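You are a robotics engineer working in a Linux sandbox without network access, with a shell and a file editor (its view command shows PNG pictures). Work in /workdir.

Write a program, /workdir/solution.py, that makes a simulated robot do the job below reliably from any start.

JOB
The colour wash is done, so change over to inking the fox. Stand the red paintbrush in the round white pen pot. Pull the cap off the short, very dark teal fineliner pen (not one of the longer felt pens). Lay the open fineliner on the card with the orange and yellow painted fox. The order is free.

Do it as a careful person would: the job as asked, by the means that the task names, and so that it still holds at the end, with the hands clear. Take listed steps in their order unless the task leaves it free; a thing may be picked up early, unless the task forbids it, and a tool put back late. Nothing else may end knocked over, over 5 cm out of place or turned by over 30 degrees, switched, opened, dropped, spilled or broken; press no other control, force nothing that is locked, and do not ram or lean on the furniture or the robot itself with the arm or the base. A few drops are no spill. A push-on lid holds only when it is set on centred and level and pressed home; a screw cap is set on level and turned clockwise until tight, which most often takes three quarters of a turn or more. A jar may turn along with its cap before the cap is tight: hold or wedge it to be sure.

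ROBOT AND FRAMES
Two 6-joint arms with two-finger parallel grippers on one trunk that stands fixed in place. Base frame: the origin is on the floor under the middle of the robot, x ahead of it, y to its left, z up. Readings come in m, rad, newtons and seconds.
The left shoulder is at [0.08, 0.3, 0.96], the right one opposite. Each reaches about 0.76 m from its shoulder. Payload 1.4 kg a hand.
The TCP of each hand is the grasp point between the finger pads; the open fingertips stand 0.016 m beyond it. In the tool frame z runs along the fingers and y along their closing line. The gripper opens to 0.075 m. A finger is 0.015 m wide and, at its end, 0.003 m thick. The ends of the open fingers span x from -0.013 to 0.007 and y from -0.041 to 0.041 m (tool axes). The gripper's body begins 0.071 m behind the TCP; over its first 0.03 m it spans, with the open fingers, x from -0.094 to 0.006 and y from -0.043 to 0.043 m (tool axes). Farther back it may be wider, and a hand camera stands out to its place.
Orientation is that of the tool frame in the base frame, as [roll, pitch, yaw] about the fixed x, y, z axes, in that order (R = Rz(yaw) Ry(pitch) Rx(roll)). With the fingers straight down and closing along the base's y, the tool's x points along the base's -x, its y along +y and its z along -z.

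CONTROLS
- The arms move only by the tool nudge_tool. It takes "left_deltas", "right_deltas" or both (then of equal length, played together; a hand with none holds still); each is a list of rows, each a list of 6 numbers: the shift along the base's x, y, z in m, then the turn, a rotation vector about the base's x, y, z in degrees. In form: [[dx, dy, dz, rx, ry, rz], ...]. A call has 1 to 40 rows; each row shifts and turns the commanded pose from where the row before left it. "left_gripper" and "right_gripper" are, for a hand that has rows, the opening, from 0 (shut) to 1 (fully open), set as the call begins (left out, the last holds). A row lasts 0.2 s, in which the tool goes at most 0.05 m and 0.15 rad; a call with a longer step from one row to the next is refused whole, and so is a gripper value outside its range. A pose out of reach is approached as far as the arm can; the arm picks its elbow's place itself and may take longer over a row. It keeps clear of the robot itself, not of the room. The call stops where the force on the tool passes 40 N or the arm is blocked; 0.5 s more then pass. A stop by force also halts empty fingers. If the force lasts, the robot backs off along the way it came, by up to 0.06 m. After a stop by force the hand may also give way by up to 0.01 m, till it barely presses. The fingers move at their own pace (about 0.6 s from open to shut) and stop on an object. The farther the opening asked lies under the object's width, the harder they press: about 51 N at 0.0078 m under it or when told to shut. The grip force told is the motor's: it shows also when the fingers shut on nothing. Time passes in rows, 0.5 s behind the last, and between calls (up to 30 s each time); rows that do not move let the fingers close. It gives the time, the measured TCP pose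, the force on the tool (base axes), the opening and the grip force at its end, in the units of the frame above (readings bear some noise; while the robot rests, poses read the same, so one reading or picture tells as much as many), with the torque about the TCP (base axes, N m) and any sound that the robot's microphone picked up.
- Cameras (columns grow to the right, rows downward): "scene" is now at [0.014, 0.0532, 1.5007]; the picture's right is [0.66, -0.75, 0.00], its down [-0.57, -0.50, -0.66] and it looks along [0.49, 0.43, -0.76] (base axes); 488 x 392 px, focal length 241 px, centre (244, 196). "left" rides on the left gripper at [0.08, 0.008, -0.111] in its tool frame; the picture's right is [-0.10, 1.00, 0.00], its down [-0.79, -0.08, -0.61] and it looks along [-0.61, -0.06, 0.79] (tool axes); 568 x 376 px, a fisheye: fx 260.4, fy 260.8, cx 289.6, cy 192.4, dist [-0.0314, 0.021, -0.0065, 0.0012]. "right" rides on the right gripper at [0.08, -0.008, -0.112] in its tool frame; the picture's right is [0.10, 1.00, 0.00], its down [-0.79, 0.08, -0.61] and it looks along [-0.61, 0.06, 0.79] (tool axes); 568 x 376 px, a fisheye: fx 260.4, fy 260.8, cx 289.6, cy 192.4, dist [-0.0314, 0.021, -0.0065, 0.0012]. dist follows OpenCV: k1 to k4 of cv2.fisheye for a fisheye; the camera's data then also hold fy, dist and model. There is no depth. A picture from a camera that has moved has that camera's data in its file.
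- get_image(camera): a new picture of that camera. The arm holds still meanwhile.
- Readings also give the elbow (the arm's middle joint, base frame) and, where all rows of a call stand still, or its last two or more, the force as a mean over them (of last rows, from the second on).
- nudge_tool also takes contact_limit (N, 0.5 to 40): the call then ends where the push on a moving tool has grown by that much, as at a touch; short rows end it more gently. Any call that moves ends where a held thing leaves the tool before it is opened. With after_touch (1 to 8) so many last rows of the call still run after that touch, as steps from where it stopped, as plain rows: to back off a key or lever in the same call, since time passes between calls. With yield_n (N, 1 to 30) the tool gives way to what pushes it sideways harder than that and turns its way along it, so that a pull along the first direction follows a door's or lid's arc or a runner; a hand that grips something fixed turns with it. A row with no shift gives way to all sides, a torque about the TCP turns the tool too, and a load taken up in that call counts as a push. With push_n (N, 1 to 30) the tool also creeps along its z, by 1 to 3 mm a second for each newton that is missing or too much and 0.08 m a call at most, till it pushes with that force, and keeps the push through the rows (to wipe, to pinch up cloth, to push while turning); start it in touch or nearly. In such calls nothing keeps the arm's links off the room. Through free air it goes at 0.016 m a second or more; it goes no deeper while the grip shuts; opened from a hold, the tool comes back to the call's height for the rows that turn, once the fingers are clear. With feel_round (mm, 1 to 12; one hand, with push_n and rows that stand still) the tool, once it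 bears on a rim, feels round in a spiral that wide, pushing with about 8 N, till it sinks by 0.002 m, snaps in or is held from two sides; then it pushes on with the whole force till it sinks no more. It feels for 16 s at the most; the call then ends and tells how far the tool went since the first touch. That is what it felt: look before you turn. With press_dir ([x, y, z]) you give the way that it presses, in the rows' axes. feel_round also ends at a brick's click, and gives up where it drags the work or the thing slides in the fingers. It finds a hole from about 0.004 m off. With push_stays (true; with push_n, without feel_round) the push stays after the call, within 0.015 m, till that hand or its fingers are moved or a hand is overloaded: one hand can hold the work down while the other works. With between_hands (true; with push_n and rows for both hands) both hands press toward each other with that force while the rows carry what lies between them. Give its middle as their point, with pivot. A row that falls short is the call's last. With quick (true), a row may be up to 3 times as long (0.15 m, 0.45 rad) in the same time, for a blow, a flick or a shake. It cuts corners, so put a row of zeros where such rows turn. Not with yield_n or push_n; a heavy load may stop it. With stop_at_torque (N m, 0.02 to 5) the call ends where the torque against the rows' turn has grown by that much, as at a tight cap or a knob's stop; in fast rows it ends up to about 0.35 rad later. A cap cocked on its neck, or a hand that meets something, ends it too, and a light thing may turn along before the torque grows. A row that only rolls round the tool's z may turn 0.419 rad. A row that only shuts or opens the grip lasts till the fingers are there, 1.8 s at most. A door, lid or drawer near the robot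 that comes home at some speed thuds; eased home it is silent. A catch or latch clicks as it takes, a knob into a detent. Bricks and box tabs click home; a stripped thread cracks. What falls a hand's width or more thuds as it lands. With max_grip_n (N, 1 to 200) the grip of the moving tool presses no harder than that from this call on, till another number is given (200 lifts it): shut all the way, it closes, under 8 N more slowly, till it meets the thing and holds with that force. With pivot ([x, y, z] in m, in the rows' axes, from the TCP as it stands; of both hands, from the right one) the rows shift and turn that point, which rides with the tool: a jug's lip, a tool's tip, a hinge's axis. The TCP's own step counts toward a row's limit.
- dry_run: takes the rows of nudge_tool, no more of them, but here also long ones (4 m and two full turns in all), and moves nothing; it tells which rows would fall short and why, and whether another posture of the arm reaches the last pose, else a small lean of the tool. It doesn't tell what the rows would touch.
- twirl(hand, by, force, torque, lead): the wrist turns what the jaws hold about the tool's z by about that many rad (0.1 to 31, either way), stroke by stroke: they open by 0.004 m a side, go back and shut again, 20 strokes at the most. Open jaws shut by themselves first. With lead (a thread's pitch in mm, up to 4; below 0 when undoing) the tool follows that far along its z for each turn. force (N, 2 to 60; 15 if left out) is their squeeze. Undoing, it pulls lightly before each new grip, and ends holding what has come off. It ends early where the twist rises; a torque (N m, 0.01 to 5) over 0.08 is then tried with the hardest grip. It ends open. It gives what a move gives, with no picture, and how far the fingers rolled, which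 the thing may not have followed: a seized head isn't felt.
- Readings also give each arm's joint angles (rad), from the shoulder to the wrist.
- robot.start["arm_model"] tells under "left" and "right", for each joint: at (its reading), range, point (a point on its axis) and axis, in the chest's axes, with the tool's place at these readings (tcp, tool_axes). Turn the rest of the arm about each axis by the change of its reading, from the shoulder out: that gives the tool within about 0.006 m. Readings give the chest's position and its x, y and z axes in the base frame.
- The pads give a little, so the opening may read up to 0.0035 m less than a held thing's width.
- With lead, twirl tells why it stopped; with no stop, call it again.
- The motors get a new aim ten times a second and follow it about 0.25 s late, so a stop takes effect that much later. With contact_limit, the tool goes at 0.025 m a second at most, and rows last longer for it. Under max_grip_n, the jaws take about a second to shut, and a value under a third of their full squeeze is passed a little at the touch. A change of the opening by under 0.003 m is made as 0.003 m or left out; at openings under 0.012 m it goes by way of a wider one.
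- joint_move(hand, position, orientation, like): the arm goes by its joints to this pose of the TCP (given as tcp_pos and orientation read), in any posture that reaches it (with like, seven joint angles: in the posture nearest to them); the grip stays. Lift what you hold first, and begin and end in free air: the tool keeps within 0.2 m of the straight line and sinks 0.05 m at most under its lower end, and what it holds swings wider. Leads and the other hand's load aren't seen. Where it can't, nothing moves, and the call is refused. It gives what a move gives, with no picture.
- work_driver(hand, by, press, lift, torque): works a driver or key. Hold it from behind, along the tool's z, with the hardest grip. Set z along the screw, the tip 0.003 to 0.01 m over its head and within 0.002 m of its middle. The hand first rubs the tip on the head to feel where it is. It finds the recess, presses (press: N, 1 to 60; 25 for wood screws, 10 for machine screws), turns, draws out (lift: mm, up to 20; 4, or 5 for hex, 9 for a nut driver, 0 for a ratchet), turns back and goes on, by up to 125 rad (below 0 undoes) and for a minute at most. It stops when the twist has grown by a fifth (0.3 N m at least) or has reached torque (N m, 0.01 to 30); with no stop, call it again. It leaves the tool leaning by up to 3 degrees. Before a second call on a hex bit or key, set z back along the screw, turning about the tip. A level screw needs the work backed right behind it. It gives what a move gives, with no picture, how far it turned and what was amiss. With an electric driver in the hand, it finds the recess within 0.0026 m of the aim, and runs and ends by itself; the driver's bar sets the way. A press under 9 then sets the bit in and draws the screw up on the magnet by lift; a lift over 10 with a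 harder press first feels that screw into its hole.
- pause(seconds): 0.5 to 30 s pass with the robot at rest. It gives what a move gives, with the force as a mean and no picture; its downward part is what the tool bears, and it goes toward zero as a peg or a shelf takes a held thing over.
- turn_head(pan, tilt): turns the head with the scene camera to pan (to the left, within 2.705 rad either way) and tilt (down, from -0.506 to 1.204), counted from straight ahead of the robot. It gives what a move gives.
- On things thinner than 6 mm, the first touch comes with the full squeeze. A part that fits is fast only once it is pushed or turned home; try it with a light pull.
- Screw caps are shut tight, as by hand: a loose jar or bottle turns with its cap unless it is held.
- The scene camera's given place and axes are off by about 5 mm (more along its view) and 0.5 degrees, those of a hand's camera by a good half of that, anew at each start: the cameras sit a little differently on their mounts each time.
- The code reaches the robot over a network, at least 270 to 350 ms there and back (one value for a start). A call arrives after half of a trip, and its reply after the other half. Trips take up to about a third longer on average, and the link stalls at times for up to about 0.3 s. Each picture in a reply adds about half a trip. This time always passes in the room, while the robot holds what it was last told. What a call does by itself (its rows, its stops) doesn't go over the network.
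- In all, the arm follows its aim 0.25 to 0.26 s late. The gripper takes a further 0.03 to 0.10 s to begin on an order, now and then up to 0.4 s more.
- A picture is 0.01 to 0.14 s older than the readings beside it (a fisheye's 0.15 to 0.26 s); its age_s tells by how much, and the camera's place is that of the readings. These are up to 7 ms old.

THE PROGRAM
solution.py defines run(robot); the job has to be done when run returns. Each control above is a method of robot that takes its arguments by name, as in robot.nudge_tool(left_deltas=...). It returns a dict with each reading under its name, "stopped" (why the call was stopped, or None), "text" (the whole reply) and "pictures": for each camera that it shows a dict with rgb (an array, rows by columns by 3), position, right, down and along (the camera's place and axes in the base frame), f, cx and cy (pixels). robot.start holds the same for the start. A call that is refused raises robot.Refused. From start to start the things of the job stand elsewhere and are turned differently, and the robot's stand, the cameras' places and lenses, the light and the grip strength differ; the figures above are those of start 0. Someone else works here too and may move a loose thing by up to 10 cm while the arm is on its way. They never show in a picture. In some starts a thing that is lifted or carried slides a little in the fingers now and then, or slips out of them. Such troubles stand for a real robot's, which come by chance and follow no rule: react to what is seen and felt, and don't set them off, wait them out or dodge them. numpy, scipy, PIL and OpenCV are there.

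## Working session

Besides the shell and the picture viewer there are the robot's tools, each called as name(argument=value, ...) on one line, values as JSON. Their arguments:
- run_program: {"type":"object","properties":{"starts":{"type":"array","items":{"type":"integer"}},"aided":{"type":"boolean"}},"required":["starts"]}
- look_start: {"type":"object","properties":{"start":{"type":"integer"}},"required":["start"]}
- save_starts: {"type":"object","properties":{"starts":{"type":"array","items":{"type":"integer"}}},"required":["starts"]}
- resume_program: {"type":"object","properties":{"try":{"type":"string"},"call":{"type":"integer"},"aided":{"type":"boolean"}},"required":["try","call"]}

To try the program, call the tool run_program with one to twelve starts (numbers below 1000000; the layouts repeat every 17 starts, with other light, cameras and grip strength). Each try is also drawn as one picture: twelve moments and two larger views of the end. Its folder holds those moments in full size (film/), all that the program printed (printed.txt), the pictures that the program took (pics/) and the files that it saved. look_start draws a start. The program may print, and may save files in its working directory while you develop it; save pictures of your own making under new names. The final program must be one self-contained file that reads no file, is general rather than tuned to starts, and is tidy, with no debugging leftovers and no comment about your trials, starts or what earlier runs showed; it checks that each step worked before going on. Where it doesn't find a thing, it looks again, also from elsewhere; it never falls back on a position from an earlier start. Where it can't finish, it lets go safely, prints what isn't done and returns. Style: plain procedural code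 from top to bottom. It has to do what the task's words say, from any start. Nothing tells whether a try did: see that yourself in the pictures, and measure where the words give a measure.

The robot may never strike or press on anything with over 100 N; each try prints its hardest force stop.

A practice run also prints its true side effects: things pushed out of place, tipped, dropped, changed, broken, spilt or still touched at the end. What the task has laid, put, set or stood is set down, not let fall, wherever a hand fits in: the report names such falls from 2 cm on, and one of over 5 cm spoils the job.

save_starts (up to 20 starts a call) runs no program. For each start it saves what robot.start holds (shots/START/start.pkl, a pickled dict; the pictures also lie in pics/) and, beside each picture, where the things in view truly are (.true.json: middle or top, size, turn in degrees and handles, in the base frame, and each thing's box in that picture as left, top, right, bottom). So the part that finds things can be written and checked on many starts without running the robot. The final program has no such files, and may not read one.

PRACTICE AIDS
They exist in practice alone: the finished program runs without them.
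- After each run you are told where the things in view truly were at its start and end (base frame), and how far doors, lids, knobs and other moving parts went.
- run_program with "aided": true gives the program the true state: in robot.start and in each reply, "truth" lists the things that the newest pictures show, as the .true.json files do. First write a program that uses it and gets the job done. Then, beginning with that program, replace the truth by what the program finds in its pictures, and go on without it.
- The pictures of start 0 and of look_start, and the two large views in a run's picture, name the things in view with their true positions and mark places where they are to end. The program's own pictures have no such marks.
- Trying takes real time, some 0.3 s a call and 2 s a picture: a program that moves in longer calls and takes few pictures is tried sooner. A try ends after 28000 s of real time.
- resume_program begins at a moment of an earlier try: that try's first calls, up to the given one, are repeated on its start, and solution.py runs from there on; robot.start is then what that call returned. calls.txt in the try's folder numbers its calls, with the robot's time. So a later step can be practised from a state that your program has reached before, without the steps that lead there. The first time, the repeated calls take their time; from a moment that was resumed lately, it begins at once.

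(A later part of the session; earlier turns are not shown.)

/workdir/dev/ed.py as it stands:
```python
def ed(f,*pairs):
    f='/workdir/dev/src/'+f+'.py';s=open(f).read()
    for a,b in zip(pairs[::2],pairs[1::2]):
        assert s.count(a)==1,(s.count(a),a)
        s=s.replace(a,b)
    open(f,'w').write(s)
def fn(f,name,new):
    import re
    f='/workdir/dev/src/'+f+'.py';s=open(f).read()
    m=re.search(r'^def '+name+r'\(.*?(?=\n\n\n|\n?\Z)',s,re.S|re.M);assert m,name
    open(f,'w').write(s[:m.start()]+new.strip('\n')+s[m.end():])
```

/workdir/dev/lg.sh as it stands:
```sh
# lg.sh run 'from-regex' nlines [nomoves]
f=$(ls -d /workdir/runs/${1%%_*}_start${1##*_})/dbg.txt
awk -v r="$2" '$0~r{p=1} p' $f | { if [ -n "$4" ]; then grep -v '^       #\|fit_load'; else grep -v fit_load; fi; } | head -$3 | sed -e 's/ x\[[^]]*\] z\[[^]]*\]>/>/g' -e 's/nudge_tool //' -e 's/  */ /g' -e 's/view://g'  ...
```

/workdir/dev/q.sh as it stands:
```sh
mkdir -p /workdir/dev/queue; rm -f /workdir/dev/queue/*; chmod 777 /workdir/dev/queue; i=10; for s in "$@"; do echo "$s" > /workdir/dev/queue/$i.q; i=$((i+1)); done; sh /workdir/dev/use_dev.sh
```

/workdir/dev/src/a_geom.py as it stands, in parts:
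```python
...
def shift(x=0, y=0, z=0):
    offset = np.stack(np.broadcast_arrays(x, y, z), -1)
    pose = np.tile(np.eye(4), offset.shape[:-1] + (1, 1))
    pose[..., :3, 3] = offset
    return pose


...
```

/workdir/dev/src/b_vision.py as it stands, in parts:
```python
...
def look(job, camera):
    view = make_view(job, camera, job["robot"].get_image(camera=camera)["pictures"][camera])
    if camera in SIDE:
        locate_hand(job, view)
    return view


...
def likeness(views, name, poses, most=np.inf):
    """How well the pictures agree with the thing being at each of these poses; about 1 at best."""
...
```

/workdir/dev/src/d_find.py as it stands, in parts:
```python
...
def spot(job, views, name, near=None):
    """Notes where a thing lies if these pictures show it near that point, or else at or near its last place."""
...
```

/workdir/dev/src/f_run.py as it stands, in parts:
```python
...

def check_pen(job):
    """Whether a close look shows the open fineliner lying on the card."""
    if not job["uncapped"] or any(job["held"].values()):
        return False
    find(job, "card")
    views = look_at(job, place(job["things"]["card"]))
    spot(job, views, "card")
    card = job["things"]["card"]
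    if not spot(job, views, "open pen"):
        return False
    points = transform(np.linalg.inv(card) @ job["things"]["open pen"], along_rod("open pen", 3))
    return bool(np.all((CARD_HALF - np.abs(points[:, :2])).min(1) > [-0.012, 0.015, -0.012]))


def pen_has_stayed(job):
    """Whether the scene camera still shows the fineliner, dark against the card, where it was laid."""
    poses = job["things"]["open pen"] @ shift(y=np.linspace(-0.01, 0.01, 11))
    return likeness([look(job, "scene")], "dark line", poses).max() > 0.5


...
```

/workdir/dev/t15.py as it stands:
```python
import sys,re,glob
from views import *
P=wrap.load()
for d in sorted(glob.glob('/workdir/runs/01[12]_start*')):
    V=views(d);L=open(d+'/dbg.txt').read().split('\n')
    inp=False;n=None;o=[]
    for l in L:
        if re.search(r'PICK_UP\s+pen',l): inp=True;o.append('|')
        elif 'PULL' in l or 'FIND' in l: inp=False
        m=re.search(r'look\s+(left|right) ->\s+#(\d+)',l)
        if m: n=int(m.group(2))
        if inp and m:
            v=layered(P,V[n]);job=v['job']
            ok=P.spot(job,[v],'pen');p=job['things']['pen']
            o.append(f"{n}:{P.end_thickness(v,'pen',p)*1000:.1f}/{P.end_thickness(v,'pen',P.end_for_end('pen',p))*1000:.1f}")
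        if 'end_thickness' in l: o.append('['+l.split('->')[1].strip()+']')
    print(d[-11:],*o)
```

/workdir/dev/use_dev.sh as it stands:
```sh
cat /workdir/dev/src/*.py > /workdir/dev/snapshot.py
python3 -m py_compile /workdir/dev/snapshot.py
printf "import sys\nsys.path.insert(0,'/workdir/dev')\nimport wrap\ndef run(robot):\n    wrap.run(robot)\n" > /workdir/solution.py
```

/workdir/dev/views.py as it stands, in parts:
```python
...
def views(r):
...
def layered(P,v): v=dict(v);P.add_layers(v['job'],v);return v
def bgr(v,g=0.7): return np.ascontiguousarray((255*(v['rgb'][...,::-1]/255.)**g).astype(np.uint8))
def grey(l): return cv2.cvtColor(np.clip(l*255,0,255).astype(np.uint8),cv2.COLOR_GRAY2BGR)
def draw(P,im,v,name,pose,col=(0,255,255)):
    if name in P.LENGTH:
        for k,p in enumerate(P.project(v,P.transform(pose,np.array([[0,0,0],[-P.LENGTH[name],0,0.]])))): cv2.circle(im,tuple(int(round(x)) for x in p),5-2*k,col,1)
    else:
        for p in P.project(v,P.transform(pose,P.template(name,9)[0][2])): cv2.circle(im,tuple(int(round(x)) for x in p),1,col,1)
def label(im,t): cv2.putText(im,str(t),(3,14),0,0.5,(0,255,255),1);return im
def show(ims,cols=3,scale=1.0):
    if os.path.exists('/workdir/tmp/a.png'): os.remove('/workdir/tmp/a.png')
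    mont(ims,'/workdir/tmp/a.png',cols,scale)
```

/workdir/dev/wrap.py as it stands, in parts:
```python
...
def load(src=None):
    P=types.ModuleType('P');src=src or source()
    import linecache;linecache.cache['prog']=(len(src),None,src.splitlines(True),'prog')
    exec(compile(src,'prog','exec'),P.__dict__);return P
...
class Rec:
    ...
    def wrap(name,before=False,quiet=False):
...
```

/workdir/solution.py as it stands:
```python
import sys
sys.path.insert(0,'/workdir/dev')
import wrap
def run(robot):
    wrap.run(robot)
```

```bash
cd /workdir/dev; sed -i "s/if 'PICK_UP pen' in l/if re.search(r'PICK_UP\\\\s+pen',l)/; s/01\[012\]/01[12]/" t15.py; grep -n PICK t15.py; python3 t15.py
```

```text
8:        if re.search(r'PICK_UP\s+pen',l): inp=True;o.append('|')
011_start15 [0.012] [0.009] | 15:12.6/8.6 18:12.2/8.0 20:12.2/5.8 [0.012] [0.005]
011_start63 [0.012] [0.008] | 15:0.0/8.2 18:12.0/6.0 20:11.6/4.2 [0.011] [0.005]
011_start64 [0.012] [0.008] | 15:0.0/8.0 18:11.8/7.6 20:11.8/0.4 [0.010] [0.005]
011_start65 [0.013] [0.009] | 15:0.0/8.0 18:12.2/7.8 20:12.2/8.0 [0.012] [0.006]
011_start66 [0.012] [0.009] | 15:13.0/9.0 18:12.6/8.8 20:12.4/5.6 [0.012] [0.005]
011_start67 [0.012] [0.009] | 15:12.2/8.8 18:12.2/8.6 20:12.2/7.8 [0.012] [0.006]
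011_start68 [0.012] [0.009] | 15:0.0/8.2 18:12.2/7.4 20:11.8/7.8 [0.011] [0.007]
011_start69 [0.013] [0.010] | 15:0.0/8.2 19:12.0/8.6 21:11.8/2.0 [0.012] [0.005]
012_start70 [0.012] [0.008] | 15:0.0/8.0 18:11.8/6.6 20:10.0/6.2 28:0.0/0.0 33:15.8/13.8 [0.012] [0.010] | 51:11.2/9.8 54:11.8/9.2 56:11.8/7.8 65:15.2/12.0 69:14.4/11.8 [0.010] [0.010] | 88:9.6/9.2 91:10.0/9.0 93:10.0/8.0 [0.009] [0.005]
012_start71 [0.009] [0.013] | 16:9.4/0.0 19:9.2/12.8 21:9.0/11.8 [0.009] [0.000]
012_start72 [0.012] [0.008] | 15:12.0/8.6 18:12.0/8.6 20:11.8/8.2 [0.012] [0.013] [0.009] | 39:12.4/9.4 42:12.4/8.8 44:12.4/8.0 [0.012] [0.006] [0.006] [0.009]
012_start73 [0.012] [0.008] | 15:0.0/8.2 19:11.8/7.8 22:11.4/0.0 [0.012] [0.009] [0.007] [0.006]
012_start74 [0.008] [0.012] | 15:0.0/0.0 18:0.0/4.0 [0.008] [0.012] | 28:0.0/8.4 31:12.2/8.0 33:12.0/6.6 [0.011] [0.008]
012_start75 [0.012] [0.007] | 15:12.0/8.2 18:12.2/8.0 20:12.0/7.6 [0.012] [0.005]
```

```bash
cd /workdir/dev; sh lg.sh 012_70 '.' 300 nomoves | grep -v "spot (.*) pot\|look scene" | head -70 | cut -c1-170; cat > t16.py <<'EOF'
from views import *
P=wrap.load();V=views('012_70');ims=[]
for n in (33,54,69,91):
    v=layered(P,V[n]);job=v['job'];P.spot(job,[v],'pen');im=bgr(v);draw(P,im,v,'pen',job['things']['pen'])
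    ims+=[label(im,n),grey(v['teal'])]
show(ims,2,1.0)
EOF
python3 t16.py
```

```text
SCENARIO put_pen:0:0:80 put_pen:0:0:70 put_brush:0.03:0:-80
fit_mount left (, ) 0.075 -> <[ 0.0788 0.0072 -0.1091]> 
fit_mount right (, ) 0.075 -> <[ 0.0817 -0.0035 -0.1123]> 
CHECK_PEN 
DO_FINELINER 
 FIND card
 spot (scene) card [0.6792 0.0243 0.76 ] -> True [0.6792 0.0243] h-2 scores [1.03] true [0.68, 0.02] yaw -92.0 
 FIND pen
 look left -> #12 sure off[-0.8 3. -0.5] at <[0.3971 0.1234 0.9144]> 
 spot (left) pen [0.4028 0.1239 0.7647] -> True [0.4015 0.1237] h179 scores [1.09] true [0.404, 0.12] yaw -90.0 
 end_thickness left pen -> 0.012 
 end_thickness left pen -> 0.008 
 PICK_UP pen plan_on_card
 plan_pick pen plan_on_card -> (left, <[-0.0629 0. -0.0084]>) 
 look left -> #15 sure off[-1.1 3.9 -0.4] at <[0.4052 0.1232 0.9065]> 
 look left -> #18 sure off[-0.2 3.8 -0.7] at <[0.4075 0.1227 0.8124]> 
 spot (left) pen -> True [0.4034 0.1235] h180 scores [0.72] true [0.404, 0.12] yaw -90.0 
 look left -> #20 sure off[-0.2 3.5 -0.8] at <[0.4079 0.1226 0.7836]> 
 spot (left) pen -> True [0.4027 0.1234] h179 scores [0.53] true [0.404, 0.12] yaw -90.0 
INJECT put_pen:0:0:80
 look left -> #28 sure off[ 0.6 2.9 -0.9] at <[0.4074 0.1259 0.9112]> 
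 look left -> #33 sure off[ 0.7 1.3 -0.3] at <[0.4066 0.1289 0.8295]> 
 LET_GO left
PRINT A step has failed: injected put.
CHECK_PEN 
DO_FINELINER 
 FIND card
 spot (scene) card [0.6794 0.0242 0.76 ] -> True [0.6794 0.0242] h-2 scores [1.03] true [0.68, 0.02] yaw -92.0 
 FIND pen
 look left -> #48 sure off[-0.3 4. 1. ] at <[0.402 0.1297 0.9173]> 
 spot (left) pen [0.4046 0.127 0.7647] -> True [0.405 0.1273] h-102 scores [1.08] true [0.405, 0.126] yaw -12.0 
 end_thickness left pen -> 0.012 
 end_thickness left pen -> 0.010 
 PICK_UP pen plan_on_card
 plan_pick pen plan_on_card -> (left, <[-0.0723 0. -0.0108]>) 
 look left -> #51 sure off[0.5 4.6 1.3] at <[0.406 0.1438 0.9038]> 
 look left -> #54 sure off[1.2 5.5 1.1] at <[0.4135 0.1403 0.8179]> 
 spot (left) pen -> True [0.4053 0.1279] h-102 scores [1.19] true [0.405, 0.126] yaw -12.0 
 look left -> #56 sure off[1.9 5.5 1.1] at <[0.4069 0.1415 0.786 ]> 
 spot (left) pen -> True [0.4052 0.1282] h-102 scores [1.15] true [0.405, 0.126] yaw -12.0 
INJECT put_pen:0:0:70
 look left -> #65 sure off[0.1 5.1 1. ] at <[0.3615 0.1144 0.9057]> 
 look left -> #69 sure off[-0.3 5.1 1.1] at <[0.3612 0.1152 0.9045]> 
 LET_GO left
PRINT A step has failed: injected put.
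CHECK_PEN 
DO_FINELINER 
 FIND card
 spot (scene) card [0.6792 0.0243 0.76 ] -> True [0.6792 0.0243] h-2 scores [1.04] true [0.68, 0.02] yaw -92.0 
 FIND pen
 look left -> #85 sure off[-0.2 5.2 1. ] at <[0.474 0.1901 0.9179]> 
 spot (left) pen [0.5029 0.1818 0.7647] -> True [0.5038 0.1797] h-68 scores [1.15] true [0.501, 0.18] yaw 112.0 
 end_thickness left pen -> 0.010 
 end_thickness left pen -> 0.010 
 PICK_UP pen plan_on_card
 plan_pick pen plan_on_card -> (left, <[-0.0746 0. -0.01 ]>) 
 look left -> #88 sure off[0.7 5.7 1.5] at <[0.4936 0.1969 0.9029]> 
 look left -> #91 sure off[1.3 5.9 1.3] at <[0.5033 0.1948 0.819 ]> 
 spot (left) pen -> True [0.5028 0.181 ] h-68 scores [1.28] true [0.501, 0.18] yaw 112.0 
 look left -> #93 sure off[1.3 6. 1.4] at <[0.4963 0.1944 0.786 ]> 
 spot (left) pen -> True [0.5027 0.181 ] h-69 scores [1.01] true [0.501, 0.18] yaw 112.0 
 PULL_CAP left
 look left -> #101 sure off[0.7 6.3 1.1] at <[0.4923 0.1965 0.9101]> 
 measure_load left (left) -> <[0.5178 0.1295 0.8957]> mid [0.4968 0.1838 0.8972] true [0.496, 0.182, 0.898] tilt 90 yaw 25.0 
 end_thickness left pen -> 0.009 
 plan_pull left -> (2.509, <[0.36 0. 0.923]>, <[-0.0054 -0.0044 -0. ]>) 
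 look left -> #103 sure off[ 0.9 7.2 -0.1] at <[0.4208 0.0475 0.938 ]> 
 measure_load left (left) -> <[0.3635 0.003 0.9293]> mid [0.4136 0.0328 0.9292] true [0.414, 0.031, 0.93] tilt 89 yaw 119.0 
 look left -> #105 sure off[1. 7.2 0.1] at <[0.4208 0.0472 0.938 ]> 
 look right -> #106 sure off[-2.3 3.4 -2.7] at <[ 0.3725 -0.0615 0.9843]> 
```

View /workdir/tmp/a.png

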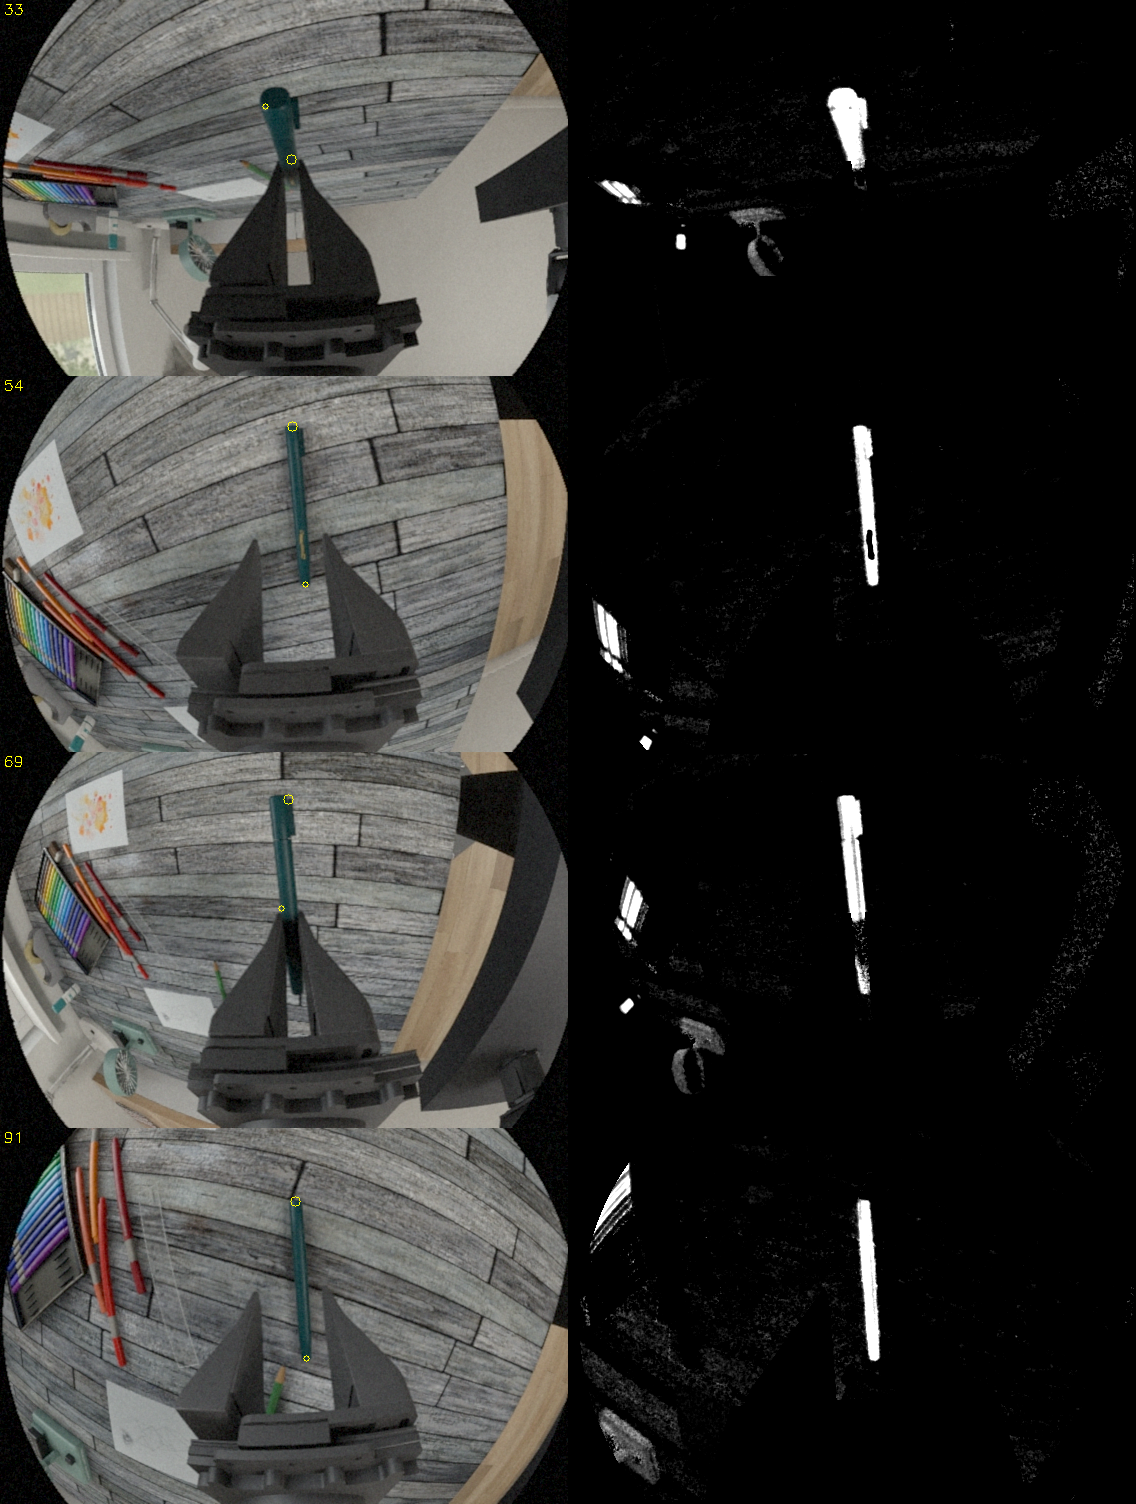

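```bash
cd /workdir/dev; python3 - <<'EOF'
from ed import *
s=open('src/f_run.py').read()
import re
m=re.search(r'def pen_has_stayed.*?\n\n\n',s,re.S);s=s[:m.start()]+s[m.end():]
open('src/f_run.py','w').write(s)
ed('f_run','def check_pen(job):','''def shows_pen(job, views):
    """Whether the pictures show the whole fineliner, dark against the card, where it was last seen."""
    poses = job["things"]["open pen"] @ shift(y=np.linspace(-0.01, 0.01, 11))
    return likeness(views, "dark line", poses).max() > 0.5


def check_pen(job):''',
'    if not spot(job, views, "open pen"):\n','    if not (spot(job, views, "open pen") and shows_pen(job, views)):\n',
'pen_has_stayed(job)','shows_pen(job, [look(job, "scene")])')
EOF
sh q.sh; cat src/*.py > ../solution.py; cp ../solution.py good013.py; python3 -m py_compile ../solution.py; wc ../solution.py
```

```text
 1258  7699 61011 ../solution.py
```

run_program(starts=[100,1012,20345,77777,123456,250001,333333,480009,600600,712345,850013,999999])

```text
start 100: the program ran to its end; ended at 275 s after 131 calls; force stops 0; side effects: none; picture: runs/013_start100/film.png
truly, at the start (base frame, m): red paintbrush middle [0.479, -0.185, 0.764], turned -45.0 degrees; pen pot middle [0.404, -0.084, 0.809], turned 42.0 degrees; fineliner middle [0.342, 0.088, 0.765], turned -45.0 degrees; painted fox card middle [0.608, 0.212, 0.76], turned -47.0 degrees; clear ruler middle [0.429, 0.295, 0.761], turned -15.0 degrees; dark red pen cap middle [0.44, 0.316, 0.764], turned -101.0 degrees; scarlet pen cap middle [0.395, 0.377, 0.764], turned -112.0 degrees; salmon pen cap middle [0.448, 0.367, 0.764], turned -100.0 degrees; scarlet felt pen middle [0.46, 0.351, 0.764], turned -112.0 degrees; dark red felt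 pen middle [0.509, 0.302, 0.764], turned -101.0 degrees; salmon felt pen middle [0.517, 0.355, 0.764], turned -100.0 degrees; pencil middle [0.255, 0.297, 0.764], turned -42.0 degrees; pencil sketch card middle [0.291, 0.402, 0.76], turned -41.0 degrees; orange felt pen middle [0.571, 0.323, 0.764], turned 73.0 degrees; plum felt pen middle [0.547, 0.452, 0.766], turned 173.0 degrees; violet felt pen middle [0.557, 0.451, 0.766], turned 173.0 degrees
truly, at the end (base frame, m): red paintbrush middle [0.418, -0.07, 0.84], turned -134.0 degrees; pen pot middle [0.404, -0.084, 0.809], turned 42.0 degrees; fineliner middle [0.601, 0.225, 0.765], turned 152.0 degrees; painted fox card middle [0.612, 0.214, 0.76], turned -47.0 degrees; fan rotor middle [0.313, 0.603, 0.875], turned to 0.0 degrees (shut 0.0, open 360.0); pencil sketch card middle [0.291, 0.402, 0.76], turned -41.0 degrees; card drying fan middle [0.329, 0.618, 0.846], turned -45.0 degrees; pencil middle [0.255, 0.297, 0.764], turned -42.0 degrees; clear ruler middle [0.429, 0.295, 0.761], turned -15.0 degrees; scarlet felt pen middle [0.46, 0.351, 0.764], turned -112.0 degrees; desk lamp middle [0.364, 0.789, 0.988], turned -33.0 degrees
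truly, parts that move: fan switch slides from 0 (shut) to 12 (open) mm: 0 at the start, 0 to 0 on the way, 0 at the end; fan rotor turns from 0 (shut) to 360 (open) degrees: 0 at the start, 0 to 0 on the way, 0 at the end; spray button slides from 0 (shut) to 5 (open) mm: -0 at the start, -0 to -0 on the way, -0 at the end
Done: pulling the cap off the fineliner.
Done: laying the open fineliner on the fox card.
Done: standing the paintbrush in the pen pot.

start 1012: the program ran to its end; ended at 266 s after 122 calls; force stops 0; side effects: none; picture: runs/013_start1012/film.png
truly, at the start (base frame, m): red paintbrush middle [0.479, -0.185, 0.764], turned -45.0 degrees; pen pot middle [0.424, -0.049, 0.809], turned 17.0 degrees; fineliner middle [0.342, 0.088, 0.765], turned -45.0 degrees; painted fox card middle [0.608, 0.212, 0.76], turned -47.0 degrees; clear ruler middle [0.429, 0.295, 0.761], turned -15.0 degrees; dark red pen cap middle [0.44, 0.316, 0.764], turned -101.0 degrees; scarlet pen cap middle [0.395, 0.377, 0.764], turned -112.0 degrees; salmon pen cap middle [0.448, 0.367, 0.764], turned -100.0 degrees; scarlet felt pen middle [0.46, 0.351, 0.764], turned -112.0 degrees; dark red felt pen middle [0.509, 0.302, 0.764], turned -101.0 degrees; salmon felt pen middle [0.517, 0.355, 0.764], turned -100.0 degrees; pencil middle [0.255, 0.297, 0.764], turned -42.0 degrees; pencil sketch card middle [0.291, 0.402, 0.76], turned -41.0 degrees; orange felt pen middle [0.571, 0.323, 0.764], turned 73.0 degrees; plum felt pen middle [0.547, 0.452, 0.766], turned 173.0 degrees; violet felt pen middle [0.557, 0.451, 0.766], turned 173.0 degrees
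truly, at the end (base frame, m): red paintbrush middle [0.443, -0.047, 0.84], turned -11.0 degrees; pen pot middle [0.424, -0.049, 0.809], turned 17.0 degrees; fineliner middle [0.601, 0.225, 0.765], turned 154.0 degrees; painted fox card middle [0.608, 0.213, 0.76], turned -47.0 degrees; fan rotor middle [0.313, 0.603, 0.875], turned to 0.0 degrees (shut 0.0, open 360.0); pencil sketch card middle [0.291, 0.402, 0.76], turned -41.0 degrees; card drying fan middle [0.329, 0.618, 0.846], turned -45.0 degrees; pencil middle [0.255, 0.297, 0.764], turned -42.0 degrees; clear ruler middle [0.429, 0.295, 0.761], turned -15.0 degrees; scarlet felt pen middle [0.46, 0.351, 0.764], turned -112.0 degrees; desk lamp middle [0.364, 0.789, 0.988], turned -33.0 degrees
truly, parts that move: fan switch slides from 0 (shut) to 12 (open) mm: 0 at the start, 0 to 0 on the way, 0 at the end; fan rotor turns from 0 (shut) to 360 (open) degrees: 0 at the start, 0 to 0 on the way, 0 at the end; spray button slides from 0 (shut) to 5 (open) mm: -0 at the start, -0 to -0 on the way, -0 at the end
Done: pulling the cap off the fineliner.
Done: laying the open fineliner on the fox card.
Done: standing the paintbrush in the pen pot.

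start 20345: the program ran to its end; ended at 271 s after 128 calls; force stops 0; side effects: none; picture: runs/013_start20345/film.png
truly, at the start (base frame, m): red paintbrush middle [0.358, -0.07, 0.764], turned -90.0 degrees; pen pot middle [0.502, 0.132, 0.809], turned 42.0 degrees; fineliner middle [0.454, 0.22, 0.765], turned -90.0 degrees; painted fox card middle [0.73, 0.12, 0.76], turned -92.0 degrees; fineliner cap middle [0.405, 0.221, 0.765], turned -90.0 degrees; pencil middle [0.54, 0.43, 0.764], turned -87.0 degrees; blank card middle [0.635, -0.2, 0.76], turned -93.0 degrees; clear ruler middle [0.662, 0.305, 0.761], turned -60.0 degrees; dark red pen cap middle [0.685, 0.312, 0.764], turned -146.0 degrees; paper ball middle [0.58, -0.53, 0.775], turned -70.0 degrees; pencil sketch card middle [0.64, 0.478, 0.76], turned -86.0 degrees; scarlet pen cap middle [0.696, 0.387, 0.764], turned -157.0 degrees; scarlet felt pen middle [0.723, 0.323, 0.764], turned -157.0 degrees; dark red felt pen middle [0.723, 0.254, 0.764], turned -146.0 degrees; red paint pan middle [0.765, -0.268, 0.766], turned -10.0 degrees; yellow paint pan middle [0.765, -0.23, 0.766], turned -50.0 degrees
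truly, at the end (base frame, m): red paintbrush middle [0.513, 0.147, 0.84], turned -105.0 degrees; pen pot middle [0.502, 0.132, 0.809], turned 42.0 degrees; fineliner middle [0.722, 0.117, 0.766], turned -53.0 degrees; painted fox card middle [0.73, 0.12, 0.76], turned -92.0 degrees
truly, parts that move: spray button slides from 0 (shut) to 5 (open) mm: -0 at the start, -0 to -0 on the way, -0 at the end
Done: pulling the cap off the fineliner.
Done: laying the open fineliner on the fox card.
Done: standing the paintbrush in the pen pot.

start 77777: the program ran to its end; ended at 257 s after 119 calls; force stops 0; side effects: none; picture: runs/013_start77777/film.png
truly, at the start (base frame, m): red paintbrush middle [0.308, -0.17, 0.764], turned -90.0 degrees; pen pot middle [0.473, -0.134, 0.809], turned 105.0 degrees; fineliner middle [0.404, 0.12, 0.765], turned -90.0 degrees; painted fox card middle [0.68, 0.02, 0.76], turned -92.0 degrees; pencil middle [0.49, 0.33, 0.764], turned -87.0 degrees; fineliner cap middle [0.355, 0.121, 0.765], turned -90.0 degrees; blank card middle [0.585, -0.3, 0.76], turned -93.0 degrees; pencil sketch card middle [0.59, 0.378, 0.76], turned -86.0 degrees; clear ruler middle [0.612, 0.205, 0.761], turned -60.0 degrees; scarlet pen cap middle [0.646, 0.287, 0.764], turned -157.0 degrees; dark red pen cap middle [0.635, 0.212, 0.764], turned -146.0 degrees; salmon pen cap middle [0.677, 0.243, 0.764], turned -145.0 degrees; scarlet felt pen middle [0.673, 0.223, 0.764], turned -157.0 degrees; orange paint pan middle [0.715, -0.292, 0.766], turned -90.0 degrees; dark red felt pen middle [0.673, 0.154, 0.764], turned -146.0 degrees; yellow paint pan middle [0.715, -0.33, 0.766], turned -50.0 degrees
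truly, at the end (base frame, m): red paintbrush middle [0.491, -0.129, 0.84], turned -120.0 degrees; pen pot middle [0.473, -0.134, 0.809], turned 105.0 degrees; fineliner middle [0.667, 0.02, 0.765], turned -66.0 degrees; painted fox card middle [0.68, 0.021, 0.76], turned -92.0 degrees; pencil middle [0.49, 0.33, 0.764], turned -87.0 degrees
truly, parts that move: spray button slides from 0 (shut) to 5 (open) mm: -0 at the start, -0 to -0 on the way, -0 at the end
Done: pulling the cap off the fineliner.
Done: laying the open fineliner on the fox card.
Done: standing the paintbrush in the pen pot.

start 123456: the program ran to its end; ended at 277 s after 128 calls; force stops 0; side effects: none; picture: runs/013_start123456/film.png
truly, at the start (base frame, m): red paintbrush middle [0.308, -0.17, 0.764], turned -90.0 degrees; pen pot middle [0.473, -0.134, 0.809], turned 105.0 degrees; fineliner middle [0.404, 0.12, 0.765], turned -90.0 degrees; painted fox card middle [0.68, 0.02, 0.76], turned -92.0 degrees; pencil middle [0.49, 0.33, 0.764], turned -87.0 degrees; fineliner cap middle [0.355, 0.121, 0.765], turned -90.0 degrees; blank card middle [0.585, -0.3, 0.76], turned -93.0 degrees; pencil sketch card middle [0.59, 0.378, 0.76], turned -86.0 degrees; clear ruler middle [0.612, 0.205, 0.761], turned -60.0 degrees; scarlet pen cap middle [0.646, 0.287, 0.764], turned -157.0 degrees; dark red pen cap middle [0.635, 0.212, 0.764], turned -146.0 degrees; salmon pen cap middle [0.677, 0.243, 0.764], turned -145.0 degrees; scarlet felt pen middle [0.673, 0.223, 0.764], turned -157.0 degrees; orange paint pan middle [0.715, -0.292, 0.766], turned -90.0 degrees; yellow paint pan middle [0.715, -0.33, 0.766], turned -50.0 degrees; dark red felt pen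 middle [0.673, 0.154, 0.764], turned -146.0 degrees
truly, at the end (base frame, m): red paintbrush middle [0.492, -0.13, 0.84], turned -7.0 degrees; pen pot middle [0.473, -0.134, 0.809], turned 105.0 degrees; fineliner middle [0.663, 0.015, 0.766], turned -62.0 degrees; painted fox card middle [0.68, 0.021, 0.76], turned -92.0 degrees; pencil middle [0.49, 0.33, 0.764], turned -87.0 degrees
truly, parts that move: spray button slides from 0 (shut) to 5 (open) mm: -0 at the start, -0 to -0 on the way, -0 at the end
Done: pulling the cap off the fineliner.
Done: laying the open fineliner on the fox card.
Done: standing the paintbrush in the pen pot.

start 250001: the program ran to its end; ended at 359 s after 189 calls; force stops 2, the hardest at 40 N; side effects: none; picture: runs/013_start250001/film.png
truly, at the start (base frame, m): red paintbrush middle [0.373, -0.009, 0.764], turned -45.0 degrees; pen pot middle [0.277, 0.185, 0.809], turned 165.0 degrees; fineliner middle [0.236, 0.264, 0.765], turned -45.0 degrees; painted fox card middle [0.502, 0.389, 0.76], turned -47.0 degrees; dark red felt pen middle [0.403, 0.479, 0.764], turned -101.0 degrees; clear ruler middle [0.323, 0.472, 0.761], turned -15.0 degrees; dark red pen cap middle [0.334, 0.493, 0.764], turned -101.0 degrees; orange felt pen middle [0.465, 0.499, 0.764], turned 73.0 degrees; fineliner cap middle [0.2, 0.23, 0.765], turned -45.0 degrees; orange pen cap middle [0.532, 0.479, 0.764], turned 73.0 degrees; scarlet felt pen middle [0.354, 0.527, 0.764], turned -112.0 degrees; salmon felt pen middle [0.411, 0.531, 0.764], turned -100.0 degrees; salmon pen cap middle [0.342, 0.544, 0.764], turned -100.0 degrees; water glass middle [0.657, 0.39, 0.817], turned -45.0 degrees; eraser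 middle [0.569, 0.507, 0.765], turned -7.0 degrees; scarlet pen cap middle [0.289, 0.554, 0.764], turned -112.0 degrees
truly, at the end (base frame, m): red paintbrush middle [0.34, 0.137, 0.841], turned -78.0 degrees; pen pot middle [0.331, 0.121, 0.809], turned 166.0 degrees; fineliner middle [0.535, 0.398, 0.766], turned -77.0 degrees; painted fox card middle [0.502, 0.389, 0.76], turned -47.0 degrees; pencil sketch card middle [0.185, 0.578, 0.76], turned -41.0 degrees; clear ruler middle [0.323, 0.472, 0.761], turned -15.0 degrees; dark red pen cap middle [0.334, 0.493, 0.764], turned -101.0 degrees; scarlet felt pen middle [0.354, 0.527, 0.764], turned -112.0 degrees; fineliner cap middle [0.204, 0.269, 0.765], turned -69.0 degrees; dark red felt pen middle [0.403, 0.479, 0.764], turned -101.0 degrees; salmon felt pen middle [0.411, 0.531, 0.764], turned -100.0 degrees; orange felt pen middle [0.465, 0.499, 0.764], turned 73.0 degrees; card drying fan middle [0.223, 0.795, 0.846], turned -45.0 degrees; plum felt pen middle [0.441, 0.629, 0.766], turned 173.0 degrees; violet felt pen middle [0.451, 0.628, 0.766], turned 173.0 degrees; navy felt pen middle [0.462, 0.626, 0.766], turned 173.0 degrees
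truly, parts that move: fan rotor turns from 0 (shut) to 360 (open) degrees: 0 at the start, 0 to 0 on the way, 0 at the end; fan switch slides from 0 (shut) to 12 (open) mm: 0 at the start, 0 to 0 on the way, 0 at the end; spray button slides from 0 (shut) to 5 (open) mm: -0 at the start, -0 to -0 on the way, -0 at the end
A step has failed: the cap did not come off.
A step has failed: the cap did not come off.
A step has failed: the cap can't be reached with this grip on the pen.
Done: pulling the cap off the fineliner.
Done: laying the open fineliner on the fox card.
Done: standing the paintbrush in the pen pot.

start 333333: the program ran to its end; ended at 279 s after 129 calls; force stops 0; side effects: none; picture: runs/013_start333333/film.png
truly, at the start (base frame, m): red paintbrush middle [0.479, -0.185, 0.764], turned -45.0 degrees; pen pot middle [0.404, -0.077, 0.809], turned -35.0 degrees; fineliner middle [0.342, 0.088, 0.765], turned -45.0 degrees; painted fox card middle [0.608, 0.212, 0.76], turned -47.0 degrees; clear ruler middle [0.429, 0.295, 0.761], turned -15.0 degrees; dark red pen cap middle [0.44, 0.316, 0.764], turned -101.0 degrees; scarlet pen cap middle [0.395, 0.377, 0.764], turned -112.0 degrees; salmon pen cap middle [0.448, 0.367, 0.764], turned -100.0 degrees; scarlet felt pen middle [0.46, 0.351, 0.764], turned -112.0 degrees; dark red felt pen middle [0.509, 0.302, 0.764], turned -101.0 degrees; salmon felt pen middle [0.517, 0.355, 0.764], turned -100.0 degrees; pencil middle [0.255, 0.297, 0.764], turned -42.0 degrees; pencil sketch card middle [0.291, 0.402, 0.76], turned -41.0 degrees; orange felt pen middle [0.571, 0.323, 0.764], turned 73.0 degrees; plum felt pen middle [0.547, 0.452, 0.766], turned 173.0 degrees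; violet felt pen middle [0.557, 0.451, 0.766], turned 173.0 degrees
truly, at the end (base frame, m): red paintbrush middle [0.423, -0.079, 0.84], turned -36.0 degrees; pen pot middle [0.404, -0.077, 0.809], turned -35.0 degrees; fineliner middle [0.609, 0.209, 0.765], turned -38.0 degrees; painted fox card middle [0.608, 0.213, 0.76], turned -47.0 degrees; fan rotor middle [0.313, 0.603, 0.875], turned to 0.0 degrees (shut 0.0, open 360.0); pencil sketch card middle [0.291, 0.402, 0.76], turned -41.0 degrees; card drying fan middle [0.329, 0.618, 0.846], turned -45.0 degrees; pencil middle [0.255, 0.297, 0.764], turned -42.0 degrees; clear ruler middle [0.429, 0.295, 0.761], turned -15.0 degrees; scarlet felt pen middle [0.46, 0.351, 0.764], turned -112.0 degrees; desk lamp middle [0.364, 0.789, 0.988], turned -33.0 degrees
truly, parts that move: fan switch slides from 0 (shut) to 12 (open) mm: 0 at the start, 0 to 0 on the way, 0 at the end; fan rotor turns from 0 (shut) to 360 (open) degrees: 0 at the start, 0 to 0 on the way, 0 at the end; spray button slides from 0 (shut) to 5 (open) mm: -0 at the start, -0 to -0 on the way, -0 at the end
Done: pulling the cap off the fineliner.
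Done: laying the open fineliner on the fox card.
Done: standing the paintbrush in the pen pot.

start 480009: the program ran to its end; ended at 261 s after 127 calls; force stops 0; side effects: none; picture: runs/013_start480009/film.png
truly, at the start (base frame, m): red paintbrush middle [0.479, -0.185, 0.764], turned -45.0 degrees; pen pot middle [0.404, -0.077, 0.809], turned -35.0 degrees; fineliner middle [0.342, 0.088, 0.765], turned -45.0 degrees; painted fox card middle [0.608, 0.212, 0.76], turned -47.0 degrees; clear ruler middle [0.429, 0.295, 0.761], turned -15.0 degrees; dark red pen cap middle [0.44, 0.316, 0.764], turned -101.0 degrees; scarlet pen cap middle [0.395, 0.377, 0.764], turned -112.0 degrees; salmon pen cap middle [0.448, 0.367, 0.764], turned -100.0 degrees; scarlet felt pen middle [0.46, 0.351, 0.764], turned -112.0 degrees; dark red felt pen middle [0.509, 0.302, 0.764], turned -101.0 degrees; salmon felt pen middle [0.517, 0.355, 0.764], turned -100.0 degrees; pencil middle [0.255, 0.297, 0.764], turned -42.0 degrees; pencil sketch card middle [0.291, 0.402, 0.76], turned -41.0 degrees; orange felt pen middle [0.571, 0.323, 0.764], turned 73.0 degrees; plum felt pen middle [0.547, 0.452, 0.766], turned 173.0 degrees; violet felt pen middle [0.557, 0.451, 0.766], turned 173.0 degrees
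truly, at the end (base frame, m): red paintbrush middle [0.423, -0.079, 0.84], turned -24.0 degrees; pen pot middle [0.404, -0.077, 0.809], turned -35.0 degrees; fineliner middle [0.606, 0.211, 0.765], turned -15.0 degrees; painted fox card middle [0.605, 0.212, 0.76], turned -47.0 degrees; fan rotor middle [0.313, 0.603, 0.875], turned to 0.0 degrees (shut 0.0, open 360.0); pencil sketch card middle [0.291, 0.402, 0.76], turned -41.0 degrees; card drying fan middle [0.329, 0.618, 0.846], turned -45.0 degrees; pencil middle [0.255, 0.297, 0.764], turned -42.0 degrees; clear ruler middle [0.429, 0.295, 0.761], turned -15.0 degrees; scarlet felt pen middle [0.46, 0.351, 0.764], turned -112.0 degrees; desk lamp middle [0.364, 0.789, 0.988], turned -33.0 degrees
truly, parts that move: fan switch slides from 0 (shut) to 12 (open) mm: 0 at the start, 0 to 0 on the way, 0 at the end; fan rotor turns from 0 (shut) to 360 (open) degrees: 0 at the start, 0 to 0 on the way, 0 at the end; spray button slides from 0 (shut) to 5 (open) mm: -0 at the start, -0 to -0 on the way, -0 at the end
Done: pulling the cap off the fineliner.
Done: laying the open fineliner on the fox card.
Done: standing the paintbrush in the pen pot.

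start 600600: the program ran to its end; ended at 277 s after 120 calls; force stops 0; side effects: none; picture: runs/013_start600600/film.png
truly, at the start (base frame, m): red paintbrush middle [0.308, -0.17, 0.764], turned -90.0 degrees; pen pot middle [0.355, 0.045, 0.809], turned 100.0 degrees; fineliner middle [0.404, 0.12, 0.765], turned -90.0 degrees; painted fox card middle [0.68, 0.02, 0.76], turned -92.0 degrees; pencil middle [0.49, 0.33, 0.764], turned -87.0 degrees; fineliner cap middle [0.355, 0.121, 0.765], turned -90.0 degrees; blank card middle [0.585, -0.3, 0.76], turned -93.0 degrees; pencil sketch card middle [0.59, 0.378, 0.76], turned -86.0 degrees; clear ruler middle [0.612, 0.205, 0.761], turned -60.0 degrees; scarlet pen cap middle [0.646, 0.287, 0.764], turned -157.0 degrees; dark red pen cap middle [0.635, 0.212, 0.764], turned -146.0 degrees; salmon pen cap middle [0.677, 0.243, 0.764], turned -145.0 degrees; scarlet felt pen middle [0.673, 0.223, 0.764], turned -157.0 degrees; orange paint pan middle [0.715, -0.292, 0.766], turned -90.0 degrees; yellow paint pan middle [0.715, -0.33, 0.766], turned -50.0 degrees; dark red felt pen middle [0.673, 0.154, 0.764], turned -146.0 degrees
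truly, at the end (base frame, m): red paintbrush middle [0.371, 0.057, 0.841], turned 9.0 degrees; pen pot middle [0.355, 0.045, 0.809], turned 100.0 degrees; fineliner middle [0.679, 0.018, 0.766], turned 140.0 degrees; painted fox card middle [0.679, 0.021, 0.76], turned -92.0 degrees; pencil middle [0.49, 0.33, 0.764], turned -87.0 degrees
truly, parts that move: spray button slides from 0 (shut) to 5 (open) mm: -0 at the start, -0 to -0 on the way, -0 at the end
Done: pulling the cap off the fineliner.
Done: laying the open fineliner on the fox card.
Done: standing the paintbrush in the pen pot.

start 712345: the program ran to its end; ended at 266 s after 123 calls; force stops 0; side effects: none; picture: runs/013_start712345/film.png
truly, at the start (base frame, m): red paintbrush middle [0.258, -0.27, 0.764], turned -90.0 degrees; pen pot middle [0.336, -0.108, 0.809], turned -128.0 degrees; fineliner middle [0.354, 0.02, 0.765], turned -90.0 degrees; painted fox card middle [0.63, -0.08, 0.76], turned -92.0 degrees; pencil middle [0.44, 0.23, 0.764], turned -87.0 degrees; pencil sketch card middle [0.54, 0.278, 0.76], turned -86.0 degrees; blank card middle [0.535, -0.4, 0.76], turned -93.0 degrees; scarlet pen cap middle [0.596, 0.187, 0.764], turned -157.0 degrees; clear ruler middle [0.562, 0.105, 0.761], turned -60.0 degrees; dark red pen cap middle [0.585, 0.112, 0.764], turned -146.0 degrees; salmon pen cap middle [0.627, 0.143, 0.764], turned -145.0 degrees; orange paint pan middle [0.665, -0.392, 0.766], turned -90.0 degrees; fan switch middle [0.684, 0.387, 0.788], slid to 0.0 (shut 0.0, open 0.012); scarlet felt pen middle [0.623, 0.123, 0.764], turned -157.0 degrees; fineliner cap middle [0.305, 0.021, 0.765], turned -90.0 degrees; fan rotor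 middle [0.698, 0.405, 0.875], turned to 0.0 degrees (shut 0.0, open 360.0)
truly, at the end (base frame, m): red paintbrush middle [0.349, -0.093, 0.841], turned 23.0 degrees; pen pot middle [0.336, -0.108, 0.809], turned -128.0 degrees; fineliner middle [0.627, -0.081, 0.766], turned -72.0 degrees; painted fox card middle [0.629, -0.08, 0.76], turned -92.0 degrees; pencil middle [0.44, 0.23, 0.764], turned -87.0 degrees; blank card middle [0.535, -0.4, 0.76], turned -93.0 degrees
truly, parts that move: fan switch slides from 0 (shut) to 12 (open) mm: 0 at the start, 0 to 0 on the way, 0 at the end; fan rotor turns from 0 (shut) to 360 (open) degrees: 0 at the start, 0 to 0 on the way, 0 at the end; spray button slides from 0 (shut) to 5 (open) mm: -0 at the start, -0 to -0 on the way, -0 at the end
Done: pulling the cap off the fineliner.
Done: laying the open fineliner on the fox card.
Done: standing the paintbrush in the pen pot.

start 850013: the program ran to its end; ended at 264 s after 121 calls; force stops 0; side effects: none; picture: runs/013_start850013/film.png
truly, at the start (base frame, m): red paintbrush middle [0.358, -0.07, 0.764], turned -90.0 degrees; pen pot middle [0.502, 0.132, 0.809], turned 42.0 degrees; fineliner middle [0.454, 0.22, 0.765], turned -90.0 degrees; painted fox card middle [0.73, 0.12, 0.76], turned -92.0 degrees; fineliner cap middle [0.405, 0.221, 0.765], turned -90.0 degrees; pencil middle [0.54, 0.43, 0.764], turned -87.0 degrees; blank card middle [0.635, -0.2, 0.76], turned -93.0 degrees; clear ruler middle [0.662, 0.305, 0.761], turned -60.0 degrees; paper ball middle [0.58, -0.53, 0.775], turned -70.0 degrees; dark red pen cap middle [0.685, 0.312, 0.764], turned -146.0 degrees; pencil sketch card middle [0.64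, 0.478, 0.76], turned -86.0 degrees; scarlet pen cap middle [0.696, 0.387, 0.764], turned -157.0 degrees; scarlet felt pen middle [0.723, 0.323, 0.764], turned -157.0 degrees; dark red felt pen middle [0.723, 0.254, 0.764], turned -146.0 degrees; red paint pan middle [0.765, -0.268, 0.766], turned -10.0 degrees; yellow paint pan middle [0.765, -0.23, 0.766], turned -50.0 degrees
truly, at the end (base frame, m): red paintbrush middle [0.507, 0.151, 0.841], turned 169.0 degrees; pen pot middle [0.502, 0.132, 0.809], turned 42.0 degrees; fineliner middle [0.716, 0.108, 0.765], turned -55.0 degrees; painted fox card middle [0.73, 0.12, 0.76], turned -92.0 degrees
truly, parts that move: spray button slides from 0 (shut) to 5 (open) mm: -0 at the start, -0 to -0 on the way, -0 at the end
Done: pulling the cap off the fineliner.
Done: laying the open fineliner on the fox card.
Done: standing the paintbrush in the pen pot.

start 999999: the program ran to its end; ended at 265 s after 122 calls; force stops 0; side effects: none; picture: runs/013_start999999/film.png
truly, at the start (base frame, m): red paintbrush middle [0.308, -0.17, 0.764], turned -90.0 degrees; pen pot middle [0.41, -0.022, 0.809], turned 8.0 degrees; fineliner middle [0.404, 0.12, 0.765], turned -90.0 degrees; painted fox card middle [0.68, 0.02, 0.76], turned -92.0 degrees; pencil middle [0.49, 0.33, 0.764], turned -87.0 degrees; fineliner cap middle [0.355, 0.121, 0.765], turned -90.0 degrees; blank card middle [0.585, -0.3, 0.76], turned -93.0 degrees; pencil sketch card middle [0.59, 0.378, 0.76], turned -86.0 degrees; clear ruler middle [0.612, 0.205, 0.761], turned -60.0 degrees; scarlet pen cap middle [0.646, 0.287, 0.764], turned -157.0 degrees; dark red pen cap middle [0.635, 0.212, 0.764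], turned -146.0 degrees; salmon pen cap middle [0.677, 0.243, 0.764], turned -145.0 degrees; scarlet felt pen middle [0.673, 0.223, 0.764], turned -157.0 degrees; orange paint pan middle [0.715, -0.292, 0.766], turned -90.0 degrees; yellow paint pan middle [0.715, -0.33, 0.766], turned -50.0 degrees; dark red felt pen middle [0.673, 0.154, 0.764], turned -146.0 degrees
truly, at the end (base frame, m): red paintbrush middle [0.426, -0.011, 0.84], turned -11.0 degrees; pen pot middle [0.41, -0.022, 0.809], turned 8.0 degrees; fineliner middle [0.672, 0.032, 0.765], turned -73.0 degrees; painted fox card middle [0.681, 0.02, 0.76], turned -92.0 degrees; pencil middle [0.49, 0.33, 0.764], turned -87.0 degrees
truly, parts that move: spray button slides from 0 (shut) to 5 (open) mm: -0 at the start, -0 to -0 on the way, -0 at the end
Done: pulling the cap off the fineliner.
Done: laying the open fineliner on the fox card.
Done: standing the paintbrush in the pen pot.
```

```bash
cd /workdir/runs/013_start250001; ls; ls pics | grep png | tr '\n' ' '; echo; cut -c1-200 calls.txt | sed -n 20,110p
```

```text
calls.txt
film
film.png
pics
printed.txt
solution.py
000_left.png 000_right.png 000_scene.png 005_left.png 009_right.png 010_scene.png 011_scene.png 012_scene.png 014_left.png 018_left.png 019_scene.png 021_left.png 024_left.png 033_left.png 035_left.png 038_left.png 039_right.png 041_left.png 042_right.png 051_left.png 052_right.png 069_left.png 073_left.png 075_left.png 078_left.png 079_right.png 081_left.png 082_right.png 087_left.png 088_right.png 103_left.png 106_left.png 108_left.png 109_scene.png 112_left.png 127_scene.png 129_scene.png 131_left.png 134_left.png 135_scene.png 137_left.png 139_left.png 148_scene.png 150_left.png 151_scene.png 153_left.png 165_scene.png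 167_left.png 169_scene.png 170_scene.png 172_left.png 176_right.png 177_scene.png 180_right.png 182_right.png 193_right.png 196_left.png 197_scene.png 198_left.png 201_scene.png 202_left.png 204_scene.png 205_left.png 214_scene.png 216_left.png 218_scene.png 
20 36.4 s get_image
21 38.3 s nudge_tool
22 40.2 s nudge_tool
23 41.5 s nudge_tool
24 43.4 s nudge_tool
25 45.1 s nudge_tool
26 47.8 s nudge_tool
27 48.2 s get_image
28 52.2 s nudge_tool
29 52.6 s get_image
30 61.2 s nudge_tool
31 61.6 s get_image
32 62.4 s get_image
33 65.9 s nudge_tool
34 66.2 s get_image
35 67.0 s get_image
36 69.5 s nudge_tool
37 70.8 s nudge_tool
38 72.1 s nudge_tool
39 73.5 s nudge_tool
40 74.8 s nudge_tool
41 76.0 s nudge_tool
42 76.5 s get_image
43 77.3 s get_image
44 79.3 s nudge_tool
45 80.8 s nudge_tool
46 82.7 s nudge_tool
47 84.5 s nudge_tool
48 86.4 s nudge_tool
49 88.3 s nudge_tool
50 90.3 s nudge_tool
51 92.2 s nudge_tool
52 94.0 s nudge_tool
53 95.2 s nudge_tool
54 97.1 s nudge_tool
55 98.8 s nudge_tool
56 99.1 s get_image
57 105.8 s nudge_tool
58 106.2 s get_image
59 109.7 s nudge_tool
60 110.1 s get_image
61 117.8 s nudge_tool
62 118.2 s get_image
63 119.1 s get_image
64 122.4 s nudge_tool
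65 122.7 s get_image
66 123.6 s get_image
67 126.0 s nudge_tool
68 127.2 s nudge_tool
69 128.6 s nudge_tool
70 128.9 s get_image
71 129.7 s get_image
72 131.5 s nudge_tool
73 133.3 s nudge_tool
74 135.2 s nudge_tool
75 137.1 s nudge_tool
76 138.9 s nudge_tool
77 140.9 s nudge_tool
78 142.8 s nudge_tool
79 144.7 s nudge_tool
80 145.9 s nudge_tool
81 147.7 s nudge_tool
82 149.4 s nudge_tool
83 149.8 s get_image
84 157.3 s nudge_tool
85 157.7 s get_image
86 159.6 s nudge_tool
87 160.2 s get_image
88 161.0 s get_image
89 162.4 s nudge_tool
90 163.5 s nudge_tool
91 163.8 s get_image
92 165.5 s nudge_tool
93 166.6 s nudge_tool
94 167.9 s nudge_tool
95 168.9 s nudge_tool
96 170.5 s nudge_tool
97 172.0 s nudge_tool
98 173.5 s nudge_tool
99 174.6 s nudge_tool
100 176.2 s nudge_tool
101 177.9 s nudge_tool
102 179.0 s nudge_tool
103 180.2 s nudge_tool
104 180.7 s get_image
105 182.4 s nudge_tool
106 182.7 s get_image
107 184.8 s nudge_tool
108 185.2 s get_image
109 188.0 s nudge_tool
110 192.0 s nudge_tool
```

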